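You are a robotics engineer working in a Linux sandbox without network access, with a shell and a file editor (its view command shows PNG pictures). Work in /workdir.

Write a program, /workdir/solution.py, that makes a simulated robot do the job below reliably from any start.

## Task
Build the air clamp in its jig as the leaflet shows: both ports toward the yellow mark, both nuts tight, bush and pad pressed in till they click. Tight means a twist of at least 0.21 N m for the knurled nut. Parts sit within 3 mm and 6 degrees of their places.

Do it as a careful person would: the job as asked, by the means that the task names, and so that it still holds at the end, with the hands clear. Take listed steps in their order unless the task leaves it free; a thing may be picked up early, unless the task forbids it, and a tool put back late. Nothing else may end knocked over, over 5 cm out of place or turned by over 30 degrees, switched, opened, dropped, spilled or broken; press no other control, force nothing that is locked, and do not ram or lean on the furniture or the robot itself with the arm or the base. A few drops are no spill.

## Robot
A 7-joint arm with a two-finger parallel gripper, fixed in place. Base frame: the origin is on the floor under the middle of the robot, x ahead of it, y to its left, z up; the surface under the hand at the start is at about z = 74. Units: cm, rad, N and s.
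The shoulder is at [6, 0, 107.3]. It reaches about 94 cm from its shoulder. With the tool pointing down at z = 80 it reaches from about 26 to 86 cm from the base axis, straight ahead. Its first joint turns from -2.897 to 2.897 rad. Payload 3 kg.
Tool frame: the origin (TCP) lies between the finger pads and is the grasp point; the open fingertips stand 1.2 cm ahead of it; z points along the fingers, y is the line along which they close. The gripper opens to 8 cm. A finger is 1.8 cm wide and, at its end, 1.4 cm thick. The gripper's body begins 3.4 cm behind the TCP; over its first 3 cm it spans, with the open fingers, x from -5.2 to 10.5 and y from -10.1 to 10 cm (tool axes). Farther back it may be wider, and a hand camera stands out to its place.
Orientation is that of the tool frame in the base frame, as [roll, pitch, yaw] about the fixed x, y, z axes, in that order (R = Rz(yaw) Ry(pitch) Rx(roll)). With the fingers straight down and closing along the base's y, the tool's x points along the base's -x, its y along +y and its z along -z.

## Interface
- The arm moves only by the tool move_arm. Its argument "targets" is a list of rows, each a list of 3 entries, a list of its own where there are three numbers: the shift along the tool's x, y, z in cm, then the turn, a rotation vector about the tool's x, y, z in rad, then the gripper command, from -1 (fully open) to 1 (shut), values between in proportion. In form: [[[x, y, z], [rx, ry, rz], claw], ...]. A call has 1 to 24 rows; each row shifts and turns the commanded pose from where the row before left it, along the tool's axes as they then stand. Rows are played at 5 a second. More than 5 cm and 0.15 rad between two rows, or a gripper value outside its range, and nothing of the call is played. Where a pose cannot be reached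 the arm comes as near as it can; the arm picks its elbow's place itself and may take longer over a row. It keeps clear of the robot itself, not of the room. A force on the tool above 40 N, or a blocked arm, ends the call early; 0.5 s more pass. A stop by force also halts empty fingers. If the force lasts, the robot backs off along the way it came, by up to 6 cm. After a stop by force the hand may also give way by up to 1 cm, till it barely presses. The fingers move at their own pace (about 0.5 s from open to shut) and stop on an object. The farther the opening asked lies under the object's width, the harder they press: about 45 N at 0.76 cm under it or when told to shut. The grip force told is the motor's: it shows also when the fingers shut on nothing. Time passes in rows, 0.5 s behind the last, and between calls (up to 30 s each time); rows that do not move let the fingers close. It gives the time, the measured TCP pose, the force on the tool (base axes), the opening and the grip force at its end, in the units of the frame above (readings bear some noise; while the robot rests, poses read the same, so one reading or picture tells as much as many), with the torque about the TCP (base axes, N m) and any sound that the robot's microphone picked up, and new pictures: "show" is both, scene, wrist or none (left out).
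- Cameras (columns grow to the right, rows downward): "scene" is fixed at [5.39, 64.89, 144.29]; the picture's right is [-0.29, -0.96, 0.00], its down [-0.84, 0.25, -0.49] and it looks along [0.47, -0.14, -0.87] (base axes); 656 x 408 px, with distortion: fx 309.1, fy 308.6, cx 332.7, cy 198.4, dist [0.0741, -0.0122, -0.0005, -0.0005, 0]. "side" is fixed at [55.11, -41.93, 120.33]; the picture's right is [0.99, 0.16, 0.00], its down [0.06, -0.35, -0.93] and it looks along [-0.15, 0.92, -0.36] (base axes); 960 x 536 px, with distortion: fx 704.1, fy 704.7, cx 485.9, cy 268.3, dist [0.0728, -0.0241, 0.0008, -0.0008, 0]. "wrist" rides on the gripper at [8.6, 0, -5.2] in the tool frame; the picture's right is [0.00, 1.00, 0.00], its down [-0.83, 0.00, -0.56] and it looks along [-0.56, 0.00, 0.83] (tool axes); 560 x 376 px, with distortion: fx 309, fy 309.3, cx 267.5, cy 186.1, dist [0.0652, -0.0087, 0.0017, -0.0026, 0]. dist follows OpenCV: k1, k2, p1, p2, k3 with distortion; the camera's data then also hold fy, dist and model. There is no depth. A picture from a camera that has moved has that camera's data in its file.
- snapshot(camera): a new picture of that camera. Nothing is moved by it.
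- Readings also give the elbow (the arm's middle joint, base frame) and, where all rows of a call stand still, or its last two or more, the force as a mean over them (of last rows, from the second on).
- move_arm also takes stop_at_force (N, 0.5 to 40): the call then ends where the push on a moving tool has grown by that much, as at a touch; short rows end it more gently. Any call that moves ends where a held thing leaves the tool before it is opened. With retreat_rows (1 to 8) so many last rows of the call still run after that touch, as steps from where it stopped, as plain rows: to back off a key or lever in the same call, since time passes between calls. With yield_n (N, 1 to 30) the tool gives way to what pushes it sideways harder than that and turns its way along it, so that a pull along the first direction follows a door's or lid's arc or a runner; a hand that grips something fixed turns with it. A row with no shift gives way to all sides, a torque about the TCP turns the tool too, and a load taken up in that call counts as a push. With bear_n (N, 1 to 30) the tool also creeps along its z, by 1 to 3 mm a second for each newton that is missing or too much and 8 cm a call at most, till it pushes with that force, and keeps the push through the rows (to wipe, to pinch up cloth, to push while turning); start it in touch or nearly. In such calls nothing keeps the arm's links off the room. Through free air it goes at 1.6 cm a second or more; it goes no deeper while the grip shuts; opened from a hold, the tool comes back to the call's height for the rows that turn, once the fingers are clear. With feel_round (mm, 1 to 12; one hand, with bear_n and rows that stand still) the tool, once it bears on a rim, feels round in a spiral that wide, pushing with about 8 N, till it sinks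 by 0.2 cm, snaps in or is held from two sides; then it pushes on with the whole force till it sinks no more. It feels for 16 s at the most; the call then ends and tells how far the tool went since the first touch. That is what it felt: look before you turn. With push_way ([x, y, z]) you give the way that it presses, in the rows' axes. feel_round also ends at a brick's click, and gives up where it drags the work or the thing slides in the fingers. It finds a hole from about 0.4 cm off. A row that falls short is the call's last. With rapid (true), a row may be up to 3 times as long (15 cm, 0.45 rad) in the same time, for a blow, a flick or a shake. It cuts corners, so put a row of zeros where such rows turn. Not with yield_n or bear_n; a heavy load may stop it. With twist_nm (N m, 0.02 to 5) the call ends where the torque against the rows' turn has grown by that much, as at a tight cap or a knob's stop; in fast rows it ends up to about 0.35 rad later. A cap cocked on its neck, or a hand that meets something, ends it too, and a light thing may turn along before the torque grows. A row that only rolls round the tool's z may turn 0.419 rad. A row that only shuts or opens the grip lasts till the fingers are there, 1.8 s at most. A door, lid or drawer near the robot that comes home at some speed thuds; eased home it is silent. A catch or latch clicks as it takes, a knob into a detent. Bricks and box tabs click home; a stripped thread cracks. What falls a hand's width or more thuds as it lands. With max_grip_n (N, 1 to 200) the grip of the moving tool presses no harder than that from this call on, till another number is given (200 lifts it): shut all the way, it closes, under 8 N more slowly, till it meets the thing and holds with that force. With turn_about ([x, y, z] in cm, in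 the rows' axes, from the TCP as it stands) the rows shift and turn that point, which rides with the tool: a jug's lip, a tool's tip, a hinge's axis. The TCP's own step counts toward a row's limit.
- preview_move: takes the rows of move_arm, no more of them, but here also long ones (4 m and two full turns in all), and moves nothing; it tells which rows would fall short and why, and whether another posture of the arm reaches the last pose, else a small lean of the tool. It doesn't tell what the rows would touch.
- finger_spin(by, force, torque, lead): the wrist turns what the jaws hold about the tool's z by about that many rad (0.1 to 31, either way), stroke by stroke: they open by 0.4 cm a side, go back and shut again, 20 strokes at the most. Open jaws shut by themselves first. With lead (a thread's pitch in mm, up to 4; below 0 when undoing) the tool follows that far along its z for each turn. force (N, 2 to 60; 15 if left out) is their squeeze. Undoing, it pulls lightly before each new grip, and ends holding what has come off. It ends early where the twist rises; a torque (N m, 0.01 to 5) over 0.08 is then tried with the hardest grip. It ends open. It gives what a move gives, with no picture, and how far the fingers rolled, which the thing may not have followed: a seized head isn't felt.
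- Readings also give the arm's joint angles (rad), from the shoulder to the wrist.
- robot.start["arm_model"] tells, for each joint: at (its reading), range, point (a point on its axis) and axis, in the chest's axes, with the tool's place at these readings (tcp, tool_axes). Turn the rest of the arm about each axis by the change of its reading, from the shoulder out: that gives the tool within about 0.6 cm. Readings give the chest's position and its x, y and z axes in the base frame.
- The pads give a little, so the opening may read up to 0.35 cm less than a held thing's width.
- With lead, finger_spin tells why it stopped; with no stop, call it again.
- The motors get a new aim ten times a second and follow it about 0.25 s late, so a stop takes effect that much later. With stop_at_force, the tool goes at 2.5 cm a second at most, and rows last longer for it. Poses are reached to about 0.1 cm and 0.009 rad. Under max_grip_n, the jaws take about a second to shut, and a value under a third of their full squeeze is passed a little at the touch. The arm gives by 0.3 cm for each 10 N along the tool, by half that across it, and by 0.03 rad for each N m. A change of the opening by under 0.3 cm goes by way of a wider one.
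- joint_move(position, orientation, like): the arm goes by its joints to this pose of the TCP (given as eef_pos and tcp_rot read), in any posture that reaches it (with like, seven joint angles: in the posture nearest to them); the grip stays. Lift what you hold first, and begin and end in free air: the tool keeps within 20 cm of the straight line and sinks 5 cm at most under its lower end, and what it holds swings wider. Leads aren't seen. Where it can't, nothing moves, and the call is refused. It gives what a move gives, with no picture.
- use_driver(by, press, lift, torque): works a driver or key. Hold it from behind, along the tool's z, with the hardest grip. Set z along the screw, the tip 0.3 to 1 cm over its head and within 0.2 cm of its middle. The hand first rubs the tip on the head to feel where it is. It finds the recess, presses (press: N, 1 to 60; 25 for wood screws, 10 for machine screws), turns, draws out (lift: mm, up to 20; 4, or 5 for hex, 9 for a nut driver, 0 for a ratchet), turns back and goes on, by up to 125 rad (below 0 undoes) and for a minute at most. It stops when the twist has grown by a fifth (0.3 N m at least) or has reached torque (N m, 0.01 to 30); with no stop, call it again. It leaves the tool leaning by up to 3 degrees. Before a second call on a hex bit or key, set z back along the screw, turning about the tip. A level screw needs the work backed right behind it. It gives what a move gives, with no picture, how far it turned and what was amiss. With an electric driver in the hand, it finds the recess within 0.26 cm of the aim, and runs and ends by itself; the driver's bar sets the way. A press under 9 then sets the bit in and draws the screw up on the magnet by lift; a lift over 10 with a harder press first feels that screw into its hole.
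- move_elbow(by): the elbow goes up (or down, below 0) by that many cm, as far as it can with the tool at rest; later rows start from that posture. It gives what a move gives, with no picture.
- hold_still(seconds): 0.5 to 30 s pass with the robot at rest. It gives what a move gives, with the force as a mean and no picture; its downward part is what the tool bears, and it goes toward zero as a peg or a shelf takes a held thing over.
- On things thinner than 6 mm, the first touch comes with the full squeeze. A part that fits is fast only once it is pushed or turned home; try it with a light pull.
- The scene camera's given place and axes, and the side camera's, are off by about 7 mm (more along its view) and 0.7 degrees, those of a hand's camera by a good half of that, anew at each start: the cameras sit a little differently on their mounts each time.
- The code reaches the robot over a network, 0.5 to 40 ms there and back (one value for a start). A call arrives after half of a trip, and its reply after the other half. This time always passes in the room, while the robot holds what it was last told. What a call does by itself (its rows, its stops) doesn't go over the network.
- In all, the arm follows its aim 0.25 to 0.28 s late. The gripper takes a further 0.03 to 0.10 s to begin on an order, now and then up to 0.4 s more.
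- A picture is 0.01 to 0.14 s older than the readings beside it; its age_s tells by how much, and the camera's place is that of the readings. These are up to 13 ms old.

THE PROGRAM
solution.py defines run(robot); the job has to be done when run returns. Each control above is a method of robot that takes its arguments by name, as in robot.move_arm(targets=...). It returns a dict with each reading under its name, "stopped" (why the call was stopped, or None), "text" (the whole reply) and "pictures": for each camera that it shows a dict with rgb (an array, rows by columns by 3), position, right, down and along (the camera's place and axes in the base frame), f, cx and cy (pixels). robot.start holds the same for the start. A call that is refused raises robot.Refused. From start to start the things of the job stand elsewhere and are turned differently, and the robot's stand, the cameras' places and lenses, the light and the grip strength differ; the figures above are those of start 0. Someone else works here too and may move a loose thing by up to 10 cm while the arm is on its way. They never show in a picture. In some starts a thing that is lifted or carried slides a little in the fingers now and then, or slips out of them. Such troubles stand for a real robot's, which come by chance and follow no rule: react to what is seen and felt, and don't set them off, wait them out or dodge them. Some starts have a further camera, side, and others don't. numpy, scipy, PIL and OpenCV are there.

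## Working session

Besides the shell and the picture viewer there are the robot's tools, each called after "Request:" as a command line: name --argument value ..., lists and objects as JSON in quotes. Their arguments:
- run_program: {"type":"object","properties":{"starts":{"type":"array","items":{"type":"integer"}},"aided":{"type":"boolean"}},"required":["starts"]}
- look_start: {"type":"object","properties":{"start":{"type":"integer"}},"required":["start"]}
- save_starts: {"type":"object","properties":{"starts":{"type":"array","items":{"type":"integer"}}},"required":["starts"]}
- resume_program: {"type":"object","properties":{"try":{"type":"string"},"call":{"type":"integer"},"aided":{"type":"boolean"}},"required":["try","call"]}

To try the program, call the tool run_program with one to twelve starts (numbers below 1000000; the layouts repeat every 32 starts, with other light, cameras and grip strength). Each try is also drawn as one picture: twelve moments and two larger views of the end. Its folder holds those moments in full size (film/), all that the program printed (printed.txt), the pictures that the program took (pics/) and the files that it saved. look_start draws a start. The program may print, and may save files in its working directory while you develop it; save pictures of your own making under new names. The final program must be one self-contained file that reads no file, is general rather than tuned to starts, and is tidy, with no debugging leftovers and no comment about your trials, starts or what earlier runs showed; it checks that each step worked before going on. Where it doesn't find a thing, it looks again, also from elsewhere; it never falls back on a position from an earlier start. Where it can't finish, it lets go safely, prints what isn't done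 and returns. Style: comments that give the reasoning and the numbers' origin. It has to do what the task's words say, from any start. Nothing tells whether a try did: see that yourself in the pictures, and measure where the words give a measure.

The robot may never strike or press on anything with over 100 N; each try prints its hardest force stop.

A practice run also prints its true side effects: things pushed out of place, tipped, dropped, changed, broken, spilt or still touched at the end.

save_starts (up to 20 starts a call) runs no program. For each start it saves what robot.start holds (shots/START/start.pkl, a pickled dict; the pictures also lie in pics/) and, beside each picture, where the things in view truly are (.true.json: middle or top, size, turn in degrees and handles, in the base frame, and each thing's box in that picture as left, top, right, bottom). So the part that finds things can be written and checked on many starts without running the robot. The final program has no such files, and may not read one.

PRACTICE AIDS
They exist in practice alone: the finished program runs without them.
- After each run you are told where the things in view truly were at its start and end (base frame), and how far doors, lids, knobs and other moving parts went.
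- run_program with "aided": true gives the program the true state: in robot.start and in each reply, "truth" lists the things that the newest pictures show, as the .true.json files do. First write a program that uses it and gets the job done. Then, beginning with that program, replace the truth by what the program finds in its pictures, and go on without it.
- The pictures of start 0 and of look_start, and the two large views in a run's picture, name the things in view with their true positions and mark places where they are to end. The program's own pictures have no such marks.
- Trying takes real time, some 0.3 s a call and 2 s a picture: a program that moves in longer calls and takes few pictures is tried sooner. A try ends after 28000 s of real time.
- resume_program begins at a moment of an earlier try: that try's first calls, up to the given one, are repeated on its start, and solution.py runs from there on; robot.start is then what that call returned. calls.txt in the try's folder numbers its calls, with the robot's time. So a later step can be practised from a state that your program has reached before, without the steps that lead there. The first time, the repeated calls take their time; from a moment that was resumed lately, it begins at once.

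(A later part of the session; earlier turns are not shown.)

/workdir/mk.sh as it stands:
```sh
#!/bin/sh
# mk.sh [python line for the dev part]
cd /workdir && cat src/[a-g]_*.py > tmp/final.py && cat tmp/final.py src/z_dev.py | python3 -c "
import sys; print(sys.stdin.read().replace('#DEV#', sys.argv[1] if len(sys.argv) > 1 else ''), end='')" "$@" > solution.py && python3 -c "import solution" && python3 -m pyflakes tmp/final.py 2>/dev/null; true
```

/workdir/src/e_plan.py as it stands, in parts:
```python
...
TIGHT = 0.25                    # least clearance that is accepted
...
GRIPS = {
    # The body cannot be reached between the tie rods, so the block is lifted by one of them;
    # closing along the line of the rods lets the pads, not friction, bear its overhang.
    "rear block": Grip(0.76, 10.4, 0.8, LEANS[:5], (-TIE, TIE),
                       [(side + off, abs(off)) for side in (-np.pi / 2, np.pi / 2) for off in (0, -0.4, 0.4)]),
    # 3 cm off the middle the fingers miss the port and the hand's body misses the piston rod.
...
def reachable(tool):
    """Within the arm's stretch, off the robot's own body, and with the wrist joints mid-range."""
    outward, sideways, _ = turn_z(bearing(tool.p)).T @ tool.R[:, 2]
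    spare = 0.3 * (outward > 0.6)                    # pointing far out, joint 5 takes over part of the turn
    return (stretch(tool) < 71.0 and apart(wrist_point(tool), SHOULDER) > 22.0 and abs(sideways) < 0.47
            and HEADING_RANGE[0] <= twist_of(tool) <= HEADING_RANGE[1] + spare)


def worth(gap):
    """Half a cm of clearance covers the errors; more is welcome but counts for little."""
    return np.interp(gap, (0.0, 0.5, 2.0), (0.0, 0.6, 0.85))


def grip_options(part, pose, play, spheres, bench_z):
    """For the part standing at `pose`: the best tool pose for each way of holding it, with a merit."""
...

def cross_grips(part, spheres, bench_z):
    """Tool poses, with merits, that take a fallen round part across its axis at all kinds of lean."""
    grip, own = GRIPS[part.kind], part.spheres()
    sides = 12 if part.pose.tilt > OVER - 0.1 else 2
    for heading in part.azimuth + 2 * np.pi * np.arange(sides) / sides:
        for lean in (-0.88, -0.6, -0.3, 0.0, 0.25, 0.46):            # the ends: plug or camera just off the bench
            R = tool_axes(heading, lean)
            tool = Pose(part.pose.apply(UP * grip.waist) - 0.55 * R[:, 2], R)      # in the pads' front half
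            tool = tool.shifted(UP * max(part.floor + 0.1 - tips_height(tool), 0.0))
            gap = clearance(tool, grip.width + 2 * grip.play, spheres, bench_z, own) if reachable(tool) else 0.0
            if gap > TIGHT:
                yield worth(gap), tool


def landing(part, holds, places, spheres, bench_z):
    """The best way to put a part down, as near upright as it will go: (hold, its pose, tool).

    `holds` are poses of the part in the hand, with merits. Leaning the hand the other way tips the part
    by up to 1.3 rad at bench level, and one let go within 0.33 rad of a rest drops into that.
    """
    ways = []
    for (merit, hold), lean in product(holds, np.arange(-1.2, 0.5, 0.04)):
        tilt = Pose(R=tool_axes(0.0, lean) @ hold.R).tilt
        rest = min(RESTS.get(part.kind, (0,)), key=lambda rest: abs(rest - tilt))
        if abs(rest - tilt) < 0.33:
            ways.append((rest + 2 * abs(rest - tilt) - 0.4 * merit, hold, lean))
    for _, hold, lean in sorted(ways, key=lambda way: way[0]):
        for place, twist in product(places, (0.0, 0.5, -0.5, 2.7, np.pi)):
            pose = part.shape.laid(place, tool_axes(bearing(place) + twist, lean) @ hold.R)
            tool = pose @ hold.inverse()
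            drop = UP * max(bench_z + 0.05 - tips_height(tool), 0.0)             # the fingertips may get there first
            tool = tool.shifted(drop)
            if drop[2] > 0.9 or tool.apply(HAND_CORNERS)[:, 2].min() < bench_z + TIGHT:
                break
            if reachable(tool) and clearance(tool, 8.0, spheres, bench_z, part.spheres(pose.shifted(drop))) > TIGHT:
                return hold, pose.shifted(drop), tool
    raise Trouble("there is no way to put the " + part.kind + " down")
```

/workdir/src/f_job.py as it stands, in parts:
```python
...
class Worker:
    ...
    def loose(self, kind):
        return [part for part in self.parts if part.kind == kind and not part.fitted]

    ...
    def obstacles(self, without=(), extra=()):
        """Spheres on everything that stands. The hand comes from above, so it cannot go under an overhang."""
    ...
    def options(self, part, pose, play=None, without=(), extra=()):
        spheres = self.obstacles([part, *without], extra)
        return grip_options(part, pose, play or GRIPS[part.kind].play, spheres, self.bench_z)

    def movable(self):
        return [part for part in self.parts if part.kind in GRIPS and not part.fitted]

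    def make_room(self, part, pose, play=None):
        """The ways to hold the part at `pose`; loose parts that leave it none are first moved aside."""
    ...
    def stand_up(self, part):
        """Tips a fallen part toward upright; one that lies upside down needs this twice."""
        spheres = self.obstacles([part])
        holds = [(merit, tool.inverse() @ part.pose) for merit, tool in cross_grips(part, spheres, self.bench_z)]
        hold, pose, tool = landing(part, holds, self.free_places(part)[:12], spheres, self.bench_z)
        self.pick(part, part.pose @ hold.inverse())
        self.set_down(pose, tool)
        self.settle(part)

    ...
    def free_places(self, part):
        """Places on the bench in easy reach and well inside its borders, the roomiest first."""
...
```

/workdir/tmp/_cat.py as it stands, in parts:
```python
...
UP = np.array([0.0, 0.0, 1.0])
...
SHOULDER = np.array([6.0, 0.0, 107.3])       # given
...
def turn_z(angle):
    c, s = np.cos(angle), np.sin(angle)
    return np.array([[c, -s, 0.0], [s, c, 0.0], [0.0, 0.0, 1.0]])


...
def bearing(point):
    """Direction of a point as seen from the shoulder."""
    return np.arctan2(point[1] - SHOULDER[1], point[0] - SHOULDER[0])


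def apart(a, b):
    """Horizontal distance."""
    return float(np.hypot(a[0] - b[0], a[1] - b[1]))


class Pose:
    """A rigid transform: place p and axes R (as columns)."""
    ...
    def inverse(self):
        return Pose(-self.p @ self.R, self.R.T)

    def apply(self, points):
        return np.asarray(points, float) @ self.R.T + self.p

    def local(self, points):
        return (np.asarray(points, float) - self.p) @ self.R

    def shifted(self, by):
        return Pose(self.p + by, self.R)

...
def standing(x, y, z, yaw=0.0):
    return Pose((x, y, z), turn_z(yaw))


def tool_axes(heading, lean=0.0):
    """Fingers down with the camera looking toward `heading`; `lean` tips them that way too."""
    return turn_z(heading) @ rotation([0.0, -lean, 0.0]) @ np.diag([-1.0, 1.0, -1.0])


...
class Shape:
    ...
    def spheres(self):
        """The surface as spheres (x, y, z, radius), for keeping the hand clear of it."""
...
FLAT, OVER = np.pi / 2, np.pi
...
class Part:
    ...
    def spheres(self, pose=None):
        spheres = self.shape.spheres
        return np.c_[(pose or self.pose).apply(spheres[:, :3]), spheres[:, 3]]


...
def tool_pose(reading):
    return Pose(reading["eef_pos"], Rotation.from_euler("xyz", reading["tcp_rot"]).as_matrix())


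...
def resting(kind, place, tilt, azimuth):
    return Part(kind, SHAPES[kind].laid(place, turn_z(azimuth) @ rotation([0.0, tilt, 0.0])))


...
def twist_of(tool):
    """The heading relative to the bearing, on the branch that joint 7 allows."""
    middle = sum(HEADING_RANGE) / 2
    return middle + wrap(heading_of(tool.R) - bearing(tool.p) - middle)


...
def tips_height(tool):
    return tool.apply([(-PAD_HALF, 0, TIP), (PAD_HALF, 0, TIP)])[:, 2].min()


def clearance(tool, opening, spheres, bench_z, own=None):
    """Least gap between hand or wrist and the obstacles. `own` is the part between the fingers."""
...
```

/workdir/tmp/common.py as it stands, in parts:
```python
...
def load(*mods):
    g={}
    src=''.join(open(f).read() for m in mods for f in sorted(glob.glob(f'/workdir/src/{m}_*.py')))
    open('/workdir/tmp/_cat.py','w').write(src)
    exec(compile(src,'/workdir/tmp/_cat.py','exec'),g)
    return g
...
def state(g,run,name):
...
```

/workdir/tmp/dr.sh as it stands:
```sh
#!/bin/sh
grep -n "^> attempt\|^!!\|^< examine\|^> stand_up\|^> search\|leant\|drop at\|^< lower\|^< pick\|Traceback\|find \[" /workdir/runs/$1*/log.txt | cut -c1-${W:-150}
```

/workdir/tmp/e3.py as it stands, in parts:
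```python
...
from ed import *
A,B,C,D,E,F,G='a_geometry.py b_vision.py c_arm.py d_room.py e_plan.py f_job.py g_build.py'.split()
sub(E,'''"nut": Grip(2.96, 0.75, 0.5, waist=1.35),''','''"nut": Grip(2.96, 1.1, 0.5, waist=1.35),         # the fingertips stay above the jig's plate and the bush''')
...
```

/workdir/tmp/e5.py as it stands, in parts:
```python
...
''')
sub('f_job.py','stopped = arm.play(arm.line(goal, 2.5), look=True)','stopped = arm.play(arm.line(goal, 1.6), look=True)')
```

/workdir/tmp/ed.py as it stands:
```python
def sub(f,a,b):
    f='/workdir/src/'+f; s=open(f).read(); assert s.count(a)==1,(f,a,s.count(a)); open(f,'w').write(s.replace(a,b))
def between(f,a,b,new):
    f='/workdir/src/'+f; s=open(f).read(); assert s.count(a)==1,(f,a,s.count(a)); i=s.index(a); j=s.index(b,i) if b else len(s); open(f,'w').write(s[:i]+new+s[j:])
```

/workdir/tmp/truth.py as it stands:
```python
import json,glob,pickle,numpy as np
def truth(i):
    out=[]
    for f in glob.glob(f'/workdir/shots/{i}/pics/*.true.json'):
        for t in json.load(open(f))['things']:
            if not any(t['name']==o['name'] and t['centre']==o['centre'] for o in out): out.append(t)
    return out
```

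```bash
cd /workdir/tmp; cat > e6.py <<'E'
from ed import *
between('e_plan.py','def cross_grips(','def landing(','''def cross_grips(part, spheres, bench_z):
    """Tool poses, with merits, that take a fallen round part across its axis at all kinds of lean."""
    grip, own, options = GRIPS[part.kind], part.spheres(), {}
    sides = 36 if part.pose.tilt > OVER - 0.1 else 2
    for side, lean in product(range(sides), (-0.88, -0.6, -0.3, 0.0, 0.25, 0.46)):   # the ends: just off the bench
        R = tool_axes(part.azimuth + 2 * np.pi * side / sides, lean)
        for ahead in (0.55, 0.95):                   # in the pads' front half, or beside a step at their very end
            tool = Pose(part.pose.apply(UP * grip.waist) - ahead * R[:, 2], R)
            tool = tool.shifted(UP * max(part.floor + 0.1 - tips_height(tool), 0.0))
            gap = clearance(tool, grip.width + 2 * grip.play, spheres, bench_z, own) if reachable(tool) else 0.0
            if gap > TIGHT:
                options[side, lean] = worth(gap) - ahead, tool
                break
    return options


''')
sub('f_job.py','''        spheres = self.obstacles([part, *without], extra)
        return grip_options(''','''        spheres = self.obstacles([part, *without], extra)
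        if pose.tilt > 0.3:
            return cross_grips(part, spheres, self.bench_z)
        return grip_options(''')
sub('f_job.py','''if part.kind in GRIPS and not part.fitted]''','''if part.kind in GRIPS and not part.fitted and part.pose.tilt < 0.3]''')
sub('f_job.py','''        spheres = self.obstacles([part])
        holds = [(merit, tool.inverse() @ part.pose) for merit, tool in cross_grips(part, spheres, self.bench_z)]
        hold, pose, tool = landing(part, holds, self.free_places(part)[:12], spheres, self.bench_z)
''','''        holds = [(merit, tool.inverse() @ part.pose) for merit, tool in self.make_room(part, part.pose).values()]
        hold, pose, tool = landing(part, holds, self.free_places(part)[:12], self.obstacles([part]), self.bench_z)
''')
E
python3 e6.py; cat > x3.py <<'E'
from w2 import *
j=state(g,'018_start53','drop bush -1.3 3')
b=j.loose('bush')[0]; j.parts.remove(b)
J=standing(*j.jig.pose.p[:2],0,j.jig.pose.yaw)
b=resting('bush',np.r_[J.apply((4.11,-7.38,0))[:2],j.bench_z],OVER,0.); j.parts.append(b)
def pick(part,tool): print('pick',part.kind,twist_of(tool),np.arccos(-tool.R[2,2])); j.cur=part
def sd(pose,tool): print('put',pose.tilt,J.local(pose.p)); j.cur.pose=pose
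j.pick=pick; j.set_down=sd; j.settle=lambda p:None
t=time.time(); j.stand_up(b); print(time.time()-t)
E
python3 x3.py
```

```text
pick bush 3.2920535711726107 0.2500000000000002
put 3.131592653589781 [  0.15 -13.87  76.33]
1.2651422023773193
```

```bash
cd /workdir; ./mk.sh "DROPS=[('washer',0,12),('ring',-1.2,3),('barrel',-0.8,0.5),('piston',-0.9,0.5)]"
```

```text
(no output)
```

Request:
run_program --starts '[54,55]'

```text
start 54: the program ran to its end; ended at 405 s after 218 calls; force stops 0; side effects: none; picture: runs/019_start54/film.png
truly, at the start (base frame, cm): rear end block middle [12.0, 48.9, 80.6], turned -146.0 degrees; buffer ring middle [27.1, 56.4, 74.4], turned 108.0 degrees; cylinder barrel middle [27.8, 66.8, 78.0], turned 78.0 degrees; piston rod middle [35.4, 54.3, 80.3], turned 9.0 degrees; stroke spacer middle [59.3, 39.3, 75.0], turned 50.0 degrees; buffer ring middle [49.2, 21.2, 74.4], turned -101.0 degrees; front end block middle [77.2, 36.5, 75.3], turned 61.0 degrees; flat washer middle [49.6, 52.2, 76.0], turned -57.0 degrees; flat washer middle [52.0, 48.5, 76.0], turned -57.0 degrees; rod bush middle [26.1, 47.1, 75.1], turned 92.0 degrees; pressure pad middle [27.9, 38.0, 75.0], turned -68.0 degrees; knurled nut middle [54.7, 35.7, 74.9], turned -72.0 degrees; knurled nut middle [29.2, 22.9, 74.9], turned -170.0 degrees
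truly, at the end (base frame, cm): rear end block middle [12.0, 48.9, 80.6], turned -146.0 degrees; buffer ring middle [27.1, 56.4, 74.4], turned 108.0 degrees; cylinder barrel middle [65.5, 26.3, 76.4], turned 99.0 degrees; piston rod middle [35.4, 54.3, 80.3], turned 9.0 degrees; stroke spacer middle [59.3, 39.3, 75.0], turned 50.0 degrees; buffer ring middle [51.8, 15.1, 74.4], turned -135.0 degrees; front end block middle [77.2, 36.5, 75.3], turned 61.0 degrees; flat washer middle [49.5, 52.2, 76.0], turned -57.0 degrees; flat washer middle [32.0, 23.6, 74.2], turned -93.0 degrees; rod bush middle [26.1, 47.1, 75.1], turned 92.0 degrees; pressure pad middle [27.9, 38.0, 75.0], turned -68.0 degrees; knurled nut middle [54.7, 35.7, 74.9], turned -72.0 degrees; knurled nut middle [29.2, 22.9, 74.9], turned -170.0 degrees; washer holder middle [50.7, 50.4, 75.2], turned -57.0 degrees; leaflet middle [62.4, 64.4, 87.3], turned -49.0 degrees
drop washer 0 12: dropped on purpose.
drop ring -1.2 3: dropped on purpose.
drop barrel -0.8 0.5: dropped on purpose.
ows, **options)
                   ~~~~~~~~~~~~~~~~~~~^^^^^^^^^^^^^^^^^^^^^^^^^
  File "solution.py", line 1956, in call
    r = f(**k); _N[0] += 1
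    return self._answer()
           ~~~~~~~~~~~~^^
Refused: row 1 steps farther than a row can; nothing moved

start 55: the program ran to its end; ended at 780 s after 314 calls; force stops 0; side effects: clamp spacer on the floor; picture: runs/019_start55/film.png
truly, at the start (base frame, cm): rear end block middle [36.5, 59.1, 80.6], turned -7.0 degrees; buffer ring middle [64.2, 25.8, 74.4], turned -46.0 degrees; cylinder barrel middle [47.6, 53.6, 78.0], turned -108.0 degrees; piston rod middle [38.4, 45.3, 80.3], turned -84.0 degrees; stroke spacer middle [36.0, 33.1, 75.0], turned 77.0 degrees; buffer ring middle [43.3, 30.1, 74.4], turned -154.0 degrees; front end block middle [69.6, 18.3, 75.3], turned -32.0 degrees; flat washer middle [69.6, 44.2, 76.0], turned -40.0 degrees; flat washer middle [73.0, 41.4, 76.0], turned -40.0 degrees; rod bush middle [52.0, 28.8, 75.1], turned -10.0 degrees; pressure pad middle [54.6, 20.2, 75.0], turned 140.0 degrees; knurled nut middle [72.9, 26.5, 74.9], turned -54.0 degrees; knurled nut middle [66.9, 32.0, 74.9], turned -24.0 degrees
truly, at the end (base frame, cm): rear end block middle [36.5, 59.1, 80.6], turned -7.0 degrees; buffer ring middle [64.2, 25.8, 74.4], turned -46.0 degrees; cylinder barrel middle [38.7, 31.0, 76.4], turned -36.0 degrees; piston rod middle [38.4, 45.3, 80.3], turned -84.0 degrees; stroke spacer middle [18.9, 26.7, 1.0], turned 118.0 degrees; buffer ring middle [32.2, 44.9, 74.4], turned -19.0 degrees; front end block middle [69.6, 18.3, 75.3], turned -32.0 degrees; flat washer middle [69.6, 44.2, 76.0], turned -40.0 degrees; flat washer middle [63.4, 8.2, 74.2], turned 175.0 degrees; rod bush middle [52.0, 28.8, 75.1], turned -10.0 degrees; pressure pad middle [54.6, 20.2, 75.0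], turned 140.0 degrees; knurled nut middle [72.9, 26.5, 74.9], turned -54.0 degrees; knurled nut middle [66.9, 32.0, 74.9], turned -24.0 degrees; washer holder middle [71.3, 42.8, 75.2], turned -40.0 degrees; leaflet middle [68.9, 66.0, 87.3], turned -43.0 degrees
drop washer 0 12: dropped on purpose.
drop ring -1.2 3: dropped on purpose.
drop barrel -0.8 0.5: dropped on purpose.
drop barrel -0.8 0.5: the barrel is not where it was.
drop barrel -0.8 0.5: stopped on the way: stopped in row 7: the held thing left the tool; the commanded pose is now the measured one.
Stopped: not found: spacer. Not done: drop barrel -0.8 0.5, drop piston -0.9 0.5.
```

```bash
cd /workdir; for r in 54 55; do echo == $r; tmp/dr.sh 019_start$r | grep -v "find \[\] "; done; tail -32 runs/019_start54/log.txt | cut -c1-200 | head -24
```

```text
== 54
18:      find ['nut'] -> [('nut', '(3.98 -23.16 74.00 | yaw 45.3 tilt 0.0 0.0)')]
19:> attempt drop washer 0 12 @14
34:< pick held (1.80 11.04 78.88 | yaw 168.1 tilt 0.0 0.0) 
35:   drop at (9.31 -14.12 86.01 | yaw 119.5 tilt 0.1 0.0) tilt 0.00 up 0.0
44:> search 
50:      find ['washer'] -> [('washer', '(5.50 -20.69 74.01 | yaw 45.2 tilt 0.0 0.0)')]
61:< examine ('washer', '(5.46 -20.66 74.01 | yaw 45.2 tilt 0.0 0.0)', 'tilt 0.00 az 0.00') v21
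63:> attempt drop ring -1.2 3 @41
78:< pick held (19.24 -10.17 76.96 | yaw 46.3 tilt 0.0 -0.1) 
79:   drop at (25.57 -11.16 78.40 | yaw -1.2 tilt 8.0 52.8) tilt 1.20 up 0.0
88:> search 
94:      find ['ring'] -> [('ring', '(25.43 -12.77 74.01 | yaw 45.1 tilt 0.0 0.0)')]
105:< examine ('ring', '(25.40 -12.74 74.01 | yaw 45.3 tilt 0.0 0.0)', 'tilt 0.00 az 0.00') v30
107:> attempt drop barrel -0.8 0.5 @68
122:< pick held (-28.12 6.85 77.06 | yaw 46.7 tilt -0.2 0.0) 
123:   drop at (29.66 8.39 76.41 | yaw 126.5 tilt -26.7 -38.3) tilt 0.95 up 0.0
132:> search 
139:      find ['barrel'] -> []
154:< examine None v39
165:< examine None v42
177:      find ['barrel'] -> []
190:< examine None v52
202:< examine None v55
226:< examine None v61
240:< examine None v64
252:      find ['barrel'] -> []
263:< examine None v74
275:< examine None v77
287:      find ['barrel'] -> []
298:< examine ('barrel', '(24.98 1.83 76.34 | yaw 54.5 tilt 33.2 46.7)', 'tilt 1.57 az 0.17') v87
300:> stand_up barrel 
311:Traceback (most recent call last):
== 55
18:> attempt drop washer 0 12 @14
33:< pick held (11.55 10.96 78.79 | yaw -174.7 tilt 0.0 -0.0) 
34:   drop at (27.20 -18.38 86.00 | yaw 122.2 tilt -0.0 0.1) tilt 0.00 up 0.0
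43:> search 
49:      find ['washer'] -> [('washer', '(28.46 -19.41 74.00 | yaw 44.9 tilt 0.0 0.0)')]
60:< examine ('washer', '(28.45 -19.38 74.00 | yaw 45.0 tilt 0.0 0.0)', 'tilt 0.00 az 0.00') v21
62:> attempt drop ring -1.2 3 @41
77:< pick held (-1.20 -18.08 76.97 | yaw 45.6 tilt 0.2 -0.1) 
78:   drop at (-19.37 -17.13 78.40 | yaw -178.7 tilt 1.2 -53.3) tilt 1.20 up 0.0
88:> search 
95:      find ['ring'] -> [('ring', '(-19.43 -15.53 74.00 | yaw 45.0 tilt 0.0 0.0)')]
108:< examine ('ring', '(-19.46 -15.50 74.00 | yaw 44.7 tilt 0.0 0.0)', 'tilt 0.00 az 0.00') v30
110:> attempt drop barrel -0.8 0.5 @71
126:< pick held (-14.75 1.63 76.93 | yaw 40.7 tilt -0.3 0.2) 
127:   drop at (-7.54 -14.67 76.19 | yaw -12.9 tilt -1.1 41.6) tilt 0.81 up 0.0
136:> search 
142:      find ['barrel'] -> []
153:< examine None v39
167:< examine ('barrel', '(-4.14 -6.89 76.33 | yaw -89.0 tilt 1.0 -57.3)', 'tilt 1.57 az -2.34') v42
169:> stand_up barrel 
180:!! pick the barrel is not where it was
181:!! stand_up the barrel is not where it was
182:!! recover the barrel is not where it was
186:> search 
192:      find ['barrel'] -> []
203:< examine ('barrel', '(-7.72 -7.42 76.33 | yaw -88.8 tilt 1.2 -57.3)', 'tilt 1.57 az -2.34') v49
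205:> stand_up barrel 
220:< pick held (-7.73 -7.42 79.45 | yaw 87.4 tilt 1.3 -57.3) 
223:!! set_down stopped on the way: stopped in row 7: the held thing left the tool; the commanded pose is now the measured one
224:!! stand_up stopped on the way: stopped in row 7: the held thing left the tool; the commanded pose is now the measured one
225:!! recover stopped on the way: stopped in row 7: the held thing left the tool; the commanded pose is now the measured one
229:> search 
235:      find ['barrel'] -> []
248:< examine None v58
262:< examine None v61
263:      find ['spacer'] -> []
277:< examine None v64
289:< examine None v67
302:      find ['barrel'] -> []
313:< examine ('barrel', '(-4.48 -24.63 76.33 | yaw 98.7 tilt -8.7 56.6)', 'tilt 1.57 az 0.94') v77
314:      find ['spacer'] -> []
326:< examine None v80
338:< examine None v83
362:< examine None v89
374:< examine None v92
387:      find ['spacer'] -> []
400:< examine None v102
412:< examine None v105
425:      find ['spacer'] -> []
436:< examine None v115
448:< examine None v118
450:!! search not found: spacer
451:!! recover not found: spacer
452:!! attempt not found: spacer
    ~~~~~~~~~~~~^^
  File "solution.py", line 1984, in w
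    r = f(self, *a, **k)
  File "solution.py", line 1635, in recover
    self.stand_up(fallen[0])
    ~~~~~~~~~~~~~^^^^^^^^^^^
  File "solution.py", line 1984, in w
    r = f(self, *a, **k)
  File "solution.py", line 1486, in stand_up
    self.pick(part, part.pose @ hold.inverse())
    ~~~~~~~~~^^^^^^^^^^^^^^^^^^^^^^^^^^^^^^^^^^
  File "solution.py", line 1984, in w
    r = f(self, *a, **k)
  File "solution.py", line 1548, in pick
    arm.trim(lambda: (part.pose @ offset).p - arm.tool.p, 0.1)
    ~~~~~~~~^^^^^^^^^^^^^^^^^^^^^^^^^^^^^^^^^^^^^^^^^^^^^^^^^^
  File "solution.py", line 955, in trim
    self.play([self.aim.shifted(0.7 * miss())], rest=2)
    ~~~~~~~~~^^^^^^^^^^^^^^^^^^^^^^^^^^^^^^^^^^^^^^^^^^
  File "solution.py", line 875, in play
    self.reading = self.robot.move_arm(targets=rows, **options)
                   ~~~~~~~~~~~~~~~~~~~^^^^^^^^^^^^^^^^^^^^^^^^^
  File "solution.py", line 1956, in call
    r = f(**k); _N[0] += 1
```

```bash
cd /workdir; sed -n 299,311p runs/019_start54/log.txt | cut -c1-260; echo;  sed -n 169,181p runs/019_start55/log.txt | cut -c1-220; sed -n 205,226p runs/019_start55/log.txt | cut -c1-220; cat tmp/t21.py tmp/show.py
```

```text
   #212 t400 move_arm 5  -> 10.77 -4.13 94.00  F[ 1. -0.  0.]  op 7.97 out of reach, approached as far as the arm can: row 1 (row 1: joint 5, 6 at its end (1 is at the shoulder); short by 1.2 cm and 0.017 rad) aim[ 9.24  3.91 10.01]
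> stand_up barrel 
> make_room barrel 
< make_room  
> pick barrel 
   #213 t401 move_arm 2  -> 10.76 -4.13 94.00  F[-0.  1.  0.]  op 7.97  aim[ 9.25  3.9  10.01]
   #214 t402 move_arm 13  -> 11.82 -4.92 93.71  F[ 0. -0.  0.]  op 5.85 out of reach, approached as far as the arm can: row 3 (row 3: joint 5, 7 at its end (1 is at the shoulder); short by 1.0 cm and 0.105 rad) aim[16.78 11.84 10.3 ]
   #215 t403 move_arm 16 {'show': 'wrist'} -> 11.42 -5.11 89.22  F[-0.  1.  0.]  op 5.85 out of reach, approached as far as the arm can: row 4 (row 4: joint 5, 7 at its end (1 is at the shoulder); short by 1.6 cm and 0.017 rad) aim[17.19 12.03 -5.39]
      fit v88/1 barrel (25.02 1.86 76.34 | yaw 54.6 tilt 33.2 46.7) d[ 0.05 -0.01  0.  ] sup 0.75/1.00 
   #216 t404 move_arm 24 {'stop_at_force': 6.0} -> 11.32 -5.17 89.24  F[ 0.  1. -1.]  op 5.85 out of reach, approached as far as the arm can: row 1 (row 1: joint 5, 7 at its end (1 is at the shoulder); short by 0.5 cm and 0.035 rad) aim[13.07  9.15 -8.62]
   #217 t405 move_arm 19 {'stop_at_force': 6.0, 'show': 'wrist'} -> 11.16 -5.19 89.13  F[0. 1. 1.]  op 5.85 out of reach, approached as far as the arm can: row 1 (row 1: joint 5, 7 at its end (1 is at the shoulder); short by 0.4 cm and 0.017 rad) aim[ 17.48  1
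      fit v89/2 barrel (25.02 1.89 76.34 | yaw 54.5 tilt 33.2 46.7) d[0.01 0.02 0.  ] sup 0.72/1.00 
Traceback (most recent call last):

> stand_up barrel 
> make_room barrel 
< make_room  
> pick barrel 
   #110 t262 move_arm 2  -> 6.27 -20.26 104.13  F[0. 0. 0.]  op 7.98  aim[-3.4   3.4  -0.13]
   #111 t268 move_arm 24  -> -0.38 -19.32 103.98  F[ 1. -0.  0.]  op 5.86  aim[-2.6   5.7   0.02]
   #112 t269 move_arm 6  -> -1.50 -19.33 103.95  F[ 0. -0.  0.]  op 5.86  aim[-2.54  6.19  0.05]
   elbow [8.69, -7.97, 139.2] -> [6.8, -5.52, 139.36] [-2.061, 0.382, 2.702, 2.669, 0.154, 0.436, -0.653]
   #113 t270 move_elbow 0 {'by': 20.0} -> -1.49 -19.34 103.95  F[ 0. -0. -1.] h1.95 Mz-0.01 op 5.86 out of reach, approached as far as the arm can: row 1 aim[-2.55  6.2   0.05]
   #114 t274 move_arm 16 {'show': 'wrist'} -> -1.49 -19.54 83.80  F[-0.  0.  0.]  op 5.86  aim[-2.55  6.4   0.02]
      fit v43/1 barrel (-3.94 -6.98 76.33 | yaw -88.9 tilt 1.1 -57.3) d[ 0.08 -0.2   0.  ] sup 0.18/1.00 
!! pick the barrel is not where it was
!! stand_up the barrel is not where it was
> stand_up barrel 
> make_room barrel 
< make_room  
> pick barrel 
   #130 t313 move_arm 2  -> -4.80 -9.41 103.93  F[ 0.  0. -0.]  op 8.01  aim[ 0.08 -0.11  0.07]
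   #131 t318 move_arm 24  -> -7.37 -13.36 104.01  F[-1.  0. -0.]  op 5.87  aim[ 0.03  0.07 -0.01]
   #132 t320 move_arm 4  -> -7.60 -13.78 104.01  F[-0.  0.  0.]  op 5.87  aim[ 0.01  0.11 -0.01]
   #133 t323 move_arm 16 {'show': 'wrist'} -> -7.64 -13.71 83.76  F[ 1.  0. -1.]  op 5.87  aim[0.05 0.04 0.06]
      fit v50/1 barrel (-7.70 -7.42 76.33 | yaw -89.0 tilt 1.0 -57.3) d[ 0.01 -0.01  0.  ] sup 0.67/1.00 
   #134 t328 move_arm 20 {'stop_at_force': 6.0, 'show': 'wrist'} -> -7.66 -13.72 76.81  F[-1. -1.  0.]  op 5.87  aim[0.07 0.06 0.01]
      fit v51/2 barrel (-7.71 -7.41 76.33 | yaw -89.2 tilt 0.8 -57.3) d[0.   0.01 0.  ] sup 0.67/0.77 
   #135 t329 move_arm 3  -> -7.66 -13.75 76.72  F[0. 0. 1.]  op 4.60  aim[0.07 0.09 0.1 ]
   #136 t331 move_arm 7 {'show': 'wrist'} -> -7.59 -13.65 79.72  F[ 0. -1. -2.]  op 4.60  aim[ 0.   -0.02  0.1 ]
      fit v52/1 barrel (-7.73 -7.42 79.45 | yaw 87.4 tilt 1.3 -57.3) d[ 0.04  0.1  -0.17] sup 0.85/0.73 hand [-5.47 -0.02  2.99]
      fit v52/1 barrel (-7.69 -7.31 79.34 | yaw 49.9 tilt 0.6 -57.3) d[-0.01  0.05 -0.02] sup 0.64/0.73 hand [-5.52 -0.07  3.14]
< pick held (-7.73 -7.42 79.45 | yaw 87.4 tilt 1.3 -57.3) 
> set_down 
   #137 t334 move_arm 7  -> -7.66 -13.59 94.35  F[ 1. -0.  1.]  op 0.02 heard: thud, thud | stopped in row 7: the held thing left the tool; the commanded pose is now the measured one 
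!! set_down stopped on the way: stopped in row 7: the held thing left the tool; the commanded pose is now the measured one
!! stand_up stopped on the way: stopped in row 7: the held thing left the tool; the commanded pose is now the measured one
!! recover stopped on the way: stopped in row 7: the held thing left the tool; the commanded pose is now the measured one
> recover 
from show import *
D,get=opened(sys.argv[1]); ims=[]
for n in sys.argv[2:]:
    im=D['views'][int(n)]['reading']['pictures']['wrist']['rgb'].copy()
    cv2.putText(im,str(n),(4,18),0,0.6,(255,255,0),2); ims.append(im)
montage(ims,3,'o.png')
"""show.py RUNDIR zoom v1 v2 ... : overlays of the fits made in these views"""
from common import *
g=load('a','b','c'); globals().update(g)
def opened(run):
    D=pickle.load(open(glob.glob(f'/workdir/runs/{run}*/log.pkl')[0],'rb'))
    mount=Mount.__new__(Mount); mount.pose=Pose(*D['mount'])
    def mk(k,h,p,R):
        q=Part(k,Pose(p,R)); q.held=h; return q
    def get(n):
        e=D['views'][n]; parts=[mk(*x) for x in e['parts']]; fits={}
        for x in e['fits']: fits[x[0],x[1]]=mk(*x)
        fits=list(fits.values())
        held=[f for f in fits if f.held] or [p for p in parts if p.held]
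        v=View(e['reading'],mount,held[0] if held else None); v.n=n
        others=[p for p in parts if not any(f.kind==p.kind and f.held==p.held and np.linalg.norm(f.pose.p-p.pose.p)<2 for f in fits)]+fits
        return v,fits,others
    return D,get
if __name__=='__main__':
    D,get=opened(sys.argv[1]); ims=[]; size=int(sys.argv[2])
    for n in sys.argv[3:]:
        full=n.endswith('f'); n=int(n.rstrip('f')); v,fits,others=get(n)
        if full or not fits: im=overlay(g,v,others,others,zoom=size/376,box=(0,0,560,376))
        else:
            px=np.vstack([Match(f,v,others,2).pixels if Match(f,v,others,2).count else np.array([[280,188]]) for f in fits[:1]])
            c=(px.min(0)+px.max(0))/2; r=min(187,max(30,(px.max(0)-px.min(0)).max()/2+22)); c=np.clip(c,r,(560-r,376-r))
            im=overlay(g,v,fits,others,zoom=size/(2*r),box=tuple(np.r_[c-r,c+r].astype(int)))
        cv2.putText(im,str(n),(4,18),0,0.6,(255,255,0),2); ims.append(im)
    montage(ims,max(1,1700//max(i.shape[1] for i in ims)),'/workdir/tmp/o.png')
```

```bash
cd /workdir/tmp; python3 t21.py 019_start54 34 35 36 37 38 39 85 86 87 88 89
```

```text
(no output)
```

View /workdir/tmp/o.png

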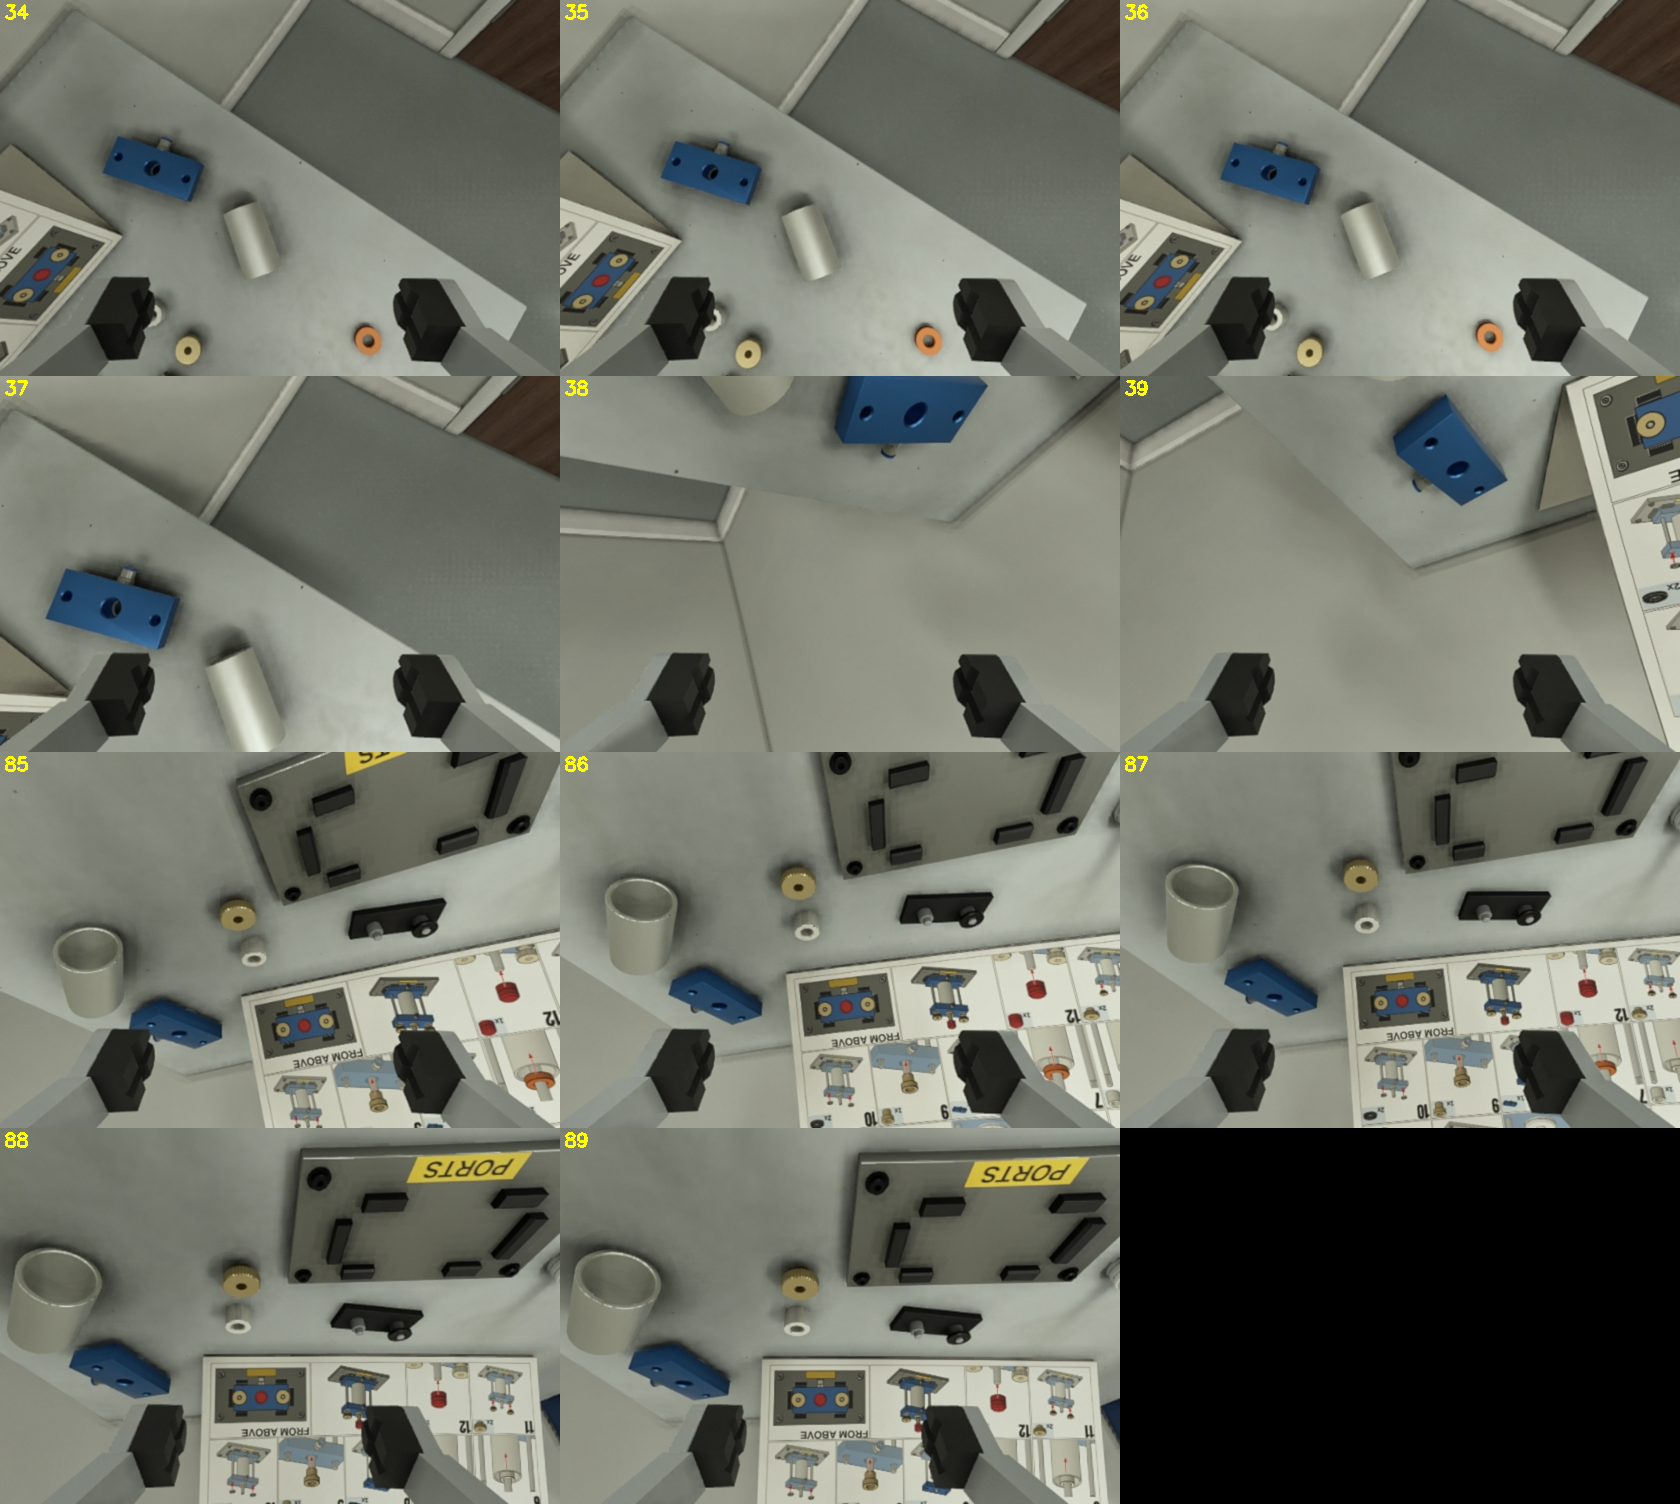

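```bash
cd /workdir; sed -n 123,146p runs/019_start54/log.txt | cut -c1-300; echo; grep -n "out of reach" runs/019_start55/log.txt | grep -v move_elbow | head -5 | cut -c1-300; echo; for f in runs/01[5-8]*/log.txt; do echo $f $(grep "out of reach" $f | grep -vc move_elbow); done; cat tmp/fk.py | head -40
```

```text
   drop at (29.66 8.39 76.41 | yaw 126.5 tilt -26.7 -38.3) tilt 0.95 up 0.0
   #76 t192 move_arm 4  -> -28.10 6.90 90.88  F[-0. -1. -1.]  op 4.66  aim[-0.06 -0.01 -0.33]
   #77 t197 move_arm 19  -> 26.03 3.31 90.81  F[-1.  0. -2.]  op 4.66  aim[ 0.08  0.04 -0.26]
   #78 t200 move_arm 10 {'show': 'wrist'} -> 26.18 3.22 80.88  F[-0.  0. -1.]  op 4.66  aim[-0.07  0.14 -0.11]
   #79 t201 move_arm 4  -> 26.18 3.22 80.88  F[-0. -0.  0.]  op 7.97  aim[-0.02  0.04 -0.03]
   #80 t202 move_arm 3  -> 26.12 3.13 88.86  F[-0.  0. -1.]  op 7.97  aim[ 0.03  0.13 -0.01]
> recover 
> empty_hand 
   #81 t203 move_arm 3  -> 26.16 3.14 88.86  F[ 1. -0. -0.]  op 7.97  aim[-0.01  0.11 -0.01]
> search 
   #82 t205 move_arm 7  -> 25.90 3.14 104.08  F[-0.  1. -0.]  op 7.97  aim[ 0.25  0.12 -0.07]
   #83 t207 move_arm 24  -> 27.07 1.84 104.18  F[-0.  1.  1.]  op 7.97 out of reach, approached as far as the arm can: row 5 (row 5: joint 5, 6 at its end (1 is at the shoulder); short by 0.4 cm and 0.105 rad) aim[ 5.84 -7.6  -0.17]
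   #84 t208 move_arm 8 {'show': 'wrist'} -> 26.98 1.75 104.30  F[ 0. -0. -0.]  op 7.97 out of reach, approached as far as the arm can: row 1 (row 1: joint 5, 6 at its end (1 is at the shoulder); short by 0.4 cm and 0.087 rad) aim[ 6.85 -9.1  -0.29]
   #85 t208 move_arm 12 {'show': 'wrist'} -> 27.07 1.55 104.37  F[-0.  0.  0.]  op 7.97 out of reach, approached as far as the arm can: row 1 (row 1: joint 5, 6 at its end (1 is at the shoulder); short by 0.7 cm and 0.07 rad) aim[-5.22 -9.64 -0.36]
   #86 t209 move_arm 11 {'show': 'wrist'} -> 26.94 1.01 104.38  F[-0.  0.  0.]  op 7.97 out of reach, approached as far as the arm can: row 1 (row 1: joint 5, 6 at its end (1 is at the shoulder); short by 0.8 cm and 0.07 rad) aim[-13.55  -0.59  -0.37]
      find [] -> []
      find ['barrel'] -> []
> examine barrel 
   #87 t211 move_arm 2  -> 26.94 1.01 104.38  F[-0. -1.  0.]  op 7.97  aim[-4.06 -0.18 -0.11]
   #88 t211 move_arm 22  -> 26.83 0.98 104.40  F[-0.  1.  1.]  op 7.97 out of reach, approached as far as the arm can: row 1 (row 1: joint 5, 6 at its end (1 is at the shoulder); short by 0.2 cm and 0.07 rad) aim[-4.62  4.57 -0.13]
   elbow [16.86, 21.49, 129.48] -> [16.86, 21.49, 129.48] [1.429, 0.7, -1.208, 1.649, -2.838, -0.576, 0.581]
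   #89 t212 move_elbow 0 {'by': 20.0} -> 26.83 0.97 104.40  F[ 0. -0. -0.] h-2.59 Mz0.01 op 7.97 out of reach, approached as far as the arm can: row 1 aim[-4.63  4.58 -0.13]
   #90 t215 move_arm 10 {'show': 'wrist'} -> 32.98 5.08 96.63  F[-1.  0.  0.]  op 7.97  aim[-10.78   0.48  -3.19]
   #91 t216 move_arm 2  -> 32.99 5.07 96.64  F[-0. -1. -0.]  op 7.97  aim[-3.24  0.15 -0.97]

151:   #96 t235 move_arm 19  -> 12.98 11.91 94.56  F[ 0.  1. -1.]  op 7.98 out of reach, approached as far as the arm can: row 5 (row 5: the arm is stretched; short by 0.5 cm and 0.105 rad) aim[-1.95  4.42  0.05]
156:   #99 t242 move_arm 24  -> 12.74 11.92 94.60  F[-1. -0.  0.]  op 7.98 out of reach, approached as far as the arm can: row 1 (row 1: the arm is stretched; short by 1.0 cm and 0.07 rad) aim[-23.52 -24.74  -0.01]
251:   #154 t374 move_arm 24  -> -0.68 16.19 94.52  F[-0. -0. -0.]  op 8.04 out of reach, approached as far as the arm can: row 9 (row 9: the arm is stretched; short by 0.3 cm and 0.105 rad) aim[-5.88 -2.27  0.03]
257:   #159 t383 move_arm 13  -> 4.11 15.68 94.05  F[0. 0. 1.]  op 8.04 out of reach, approached as far as the arm can: row 8 (row 8: joint 3 at its end (1 is at the shoulder); short by 0.5 cm and 0.122 rad) aim[-1.03 -3.2  -0.44]
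329:   #214 t528 move_arm 24  -> -0.65 14.38 88.61  F[ 0. -0.  1.]  op 8.04 out of reach, approached as far as the arm can: row 14 (row 14: the arm is stretched; short by 0.2 cm and 0.122 rad) aim[-2.16 -0.32 -0.06]

runs/015_start44/log.txt 0
runs/015_start45/log.txt 0
runs/015_start46/log.txt 0
runs/015_start47/log.txt 0
runs/016_start48/log.txt 0
runs/017_start49/log.txt 0
runs/017_start50/log.txt 0
runs/017_start51/log.txt 0
runs/018_start52/log.txt 3
runs/018_start53/log.txt 0
import numpy as np
from scipy.spatial.transform import Rotation as Ro
def fk(M,q,chest=np.array([0,0,107.3])):
    P=np.array(M['point'],float); A=np.array(M['axis'],float); A/=np.linalg.norm(A,axis=1)[:,None]
    t=np.array(M['tcp'],float); T=np.array(M['tool_axes'],float).T
    for k in range(7):
        R=Ro.from_rotvec(A[k]*(q[k]-M['at'][k])).as_matrix()
        P[k+1:]=(P[k+1:]-P[k])@R.T+P[k]; A[k+1:]=A[k+1:]@R.T; t=R@(t-P[k])+P[k]; T=R@T
    return P+chest,A,t+chest,T
```

```bash
cd /workdir/tmp; cat > x4.py <<'E'
from common import *
g=load(*'abcdefg'); globals().update(g)
st=pickle.load(open('/workdir/shots/0/start.pkl','rb')); M=st['arm_model']
for k in M: print(k,np.array(M[k]).round(3).tolist())
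for run in sys.argv[1:]:
    D=pickle.load(open(glob.glob(f'/workdir/runs/{run}*/log.pkl')[0],'rb'))
    print(run)
    for n,v in enumerate(D['views']):
        q=np.array(v['reading']['joint angles']); t=tool_pose(v['reading'])
        o,s,_=turn_z(bearing(t.p)).T@t.R[:,2]
        if abs(q[4])>1.0 or q[5]<0.3: print('  v%d'%n,[x[0] for x in D['states'] if x[1]<=v['call']][-1:],q,'r %.0f z %.0f out %.2f side %.2f tw %.2f'%(apart(t.p,SHOULDER),t.p[2],o,s,twist_of(t)))
E
python3 x4.py 015_start44 015_start45 015_start46 015_start47
```

```text
at [1.024, -0.51, 0.016, 2.687, 0.01, 0.965, 1.033]
range [[-2.862, 2.862], [-1.728, 1.728], [-2.862, 2.862], [0.105, 3.037], [-2.862, 2.862], [-0.576, 3.124], [-3.648, 2.077]]
point [[6.0, 0.0, 0.0], [6.0, 0.0, 0.0], [-2.02, -13.19, 27.57], [1.61, -6.97, 31.6], [20.12, 24.21, 16.51], [20.12, 24.21, 16.51], [24.63, 31.77, 5.81]]
axis [[0.0, 0.0, 1.0], [-0.854, 0.52, 0.0], [-0.254, -0.417, 0.873], [-0.862, 0.508, -0.008], [0.421, 0.706, -0.57], [-0.859, 0.512, 0.0], [0.0, 0.0, -1.0]]Traceback (most recent call last):
  File "/workdir/tmp/x4.py", line 4, in <module>
    for k in M: print(k,np.array(M[k]).round(3).tolist())
                        ~~~~~~~~~~~~~~~~~~~~^^^
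numpy._core._exceptions._UFuncOutputCastingError: Cannot cast ufunc 'multiply' output from dtype('float64') to dtype('bool') with casting rule 'same_kind'
```

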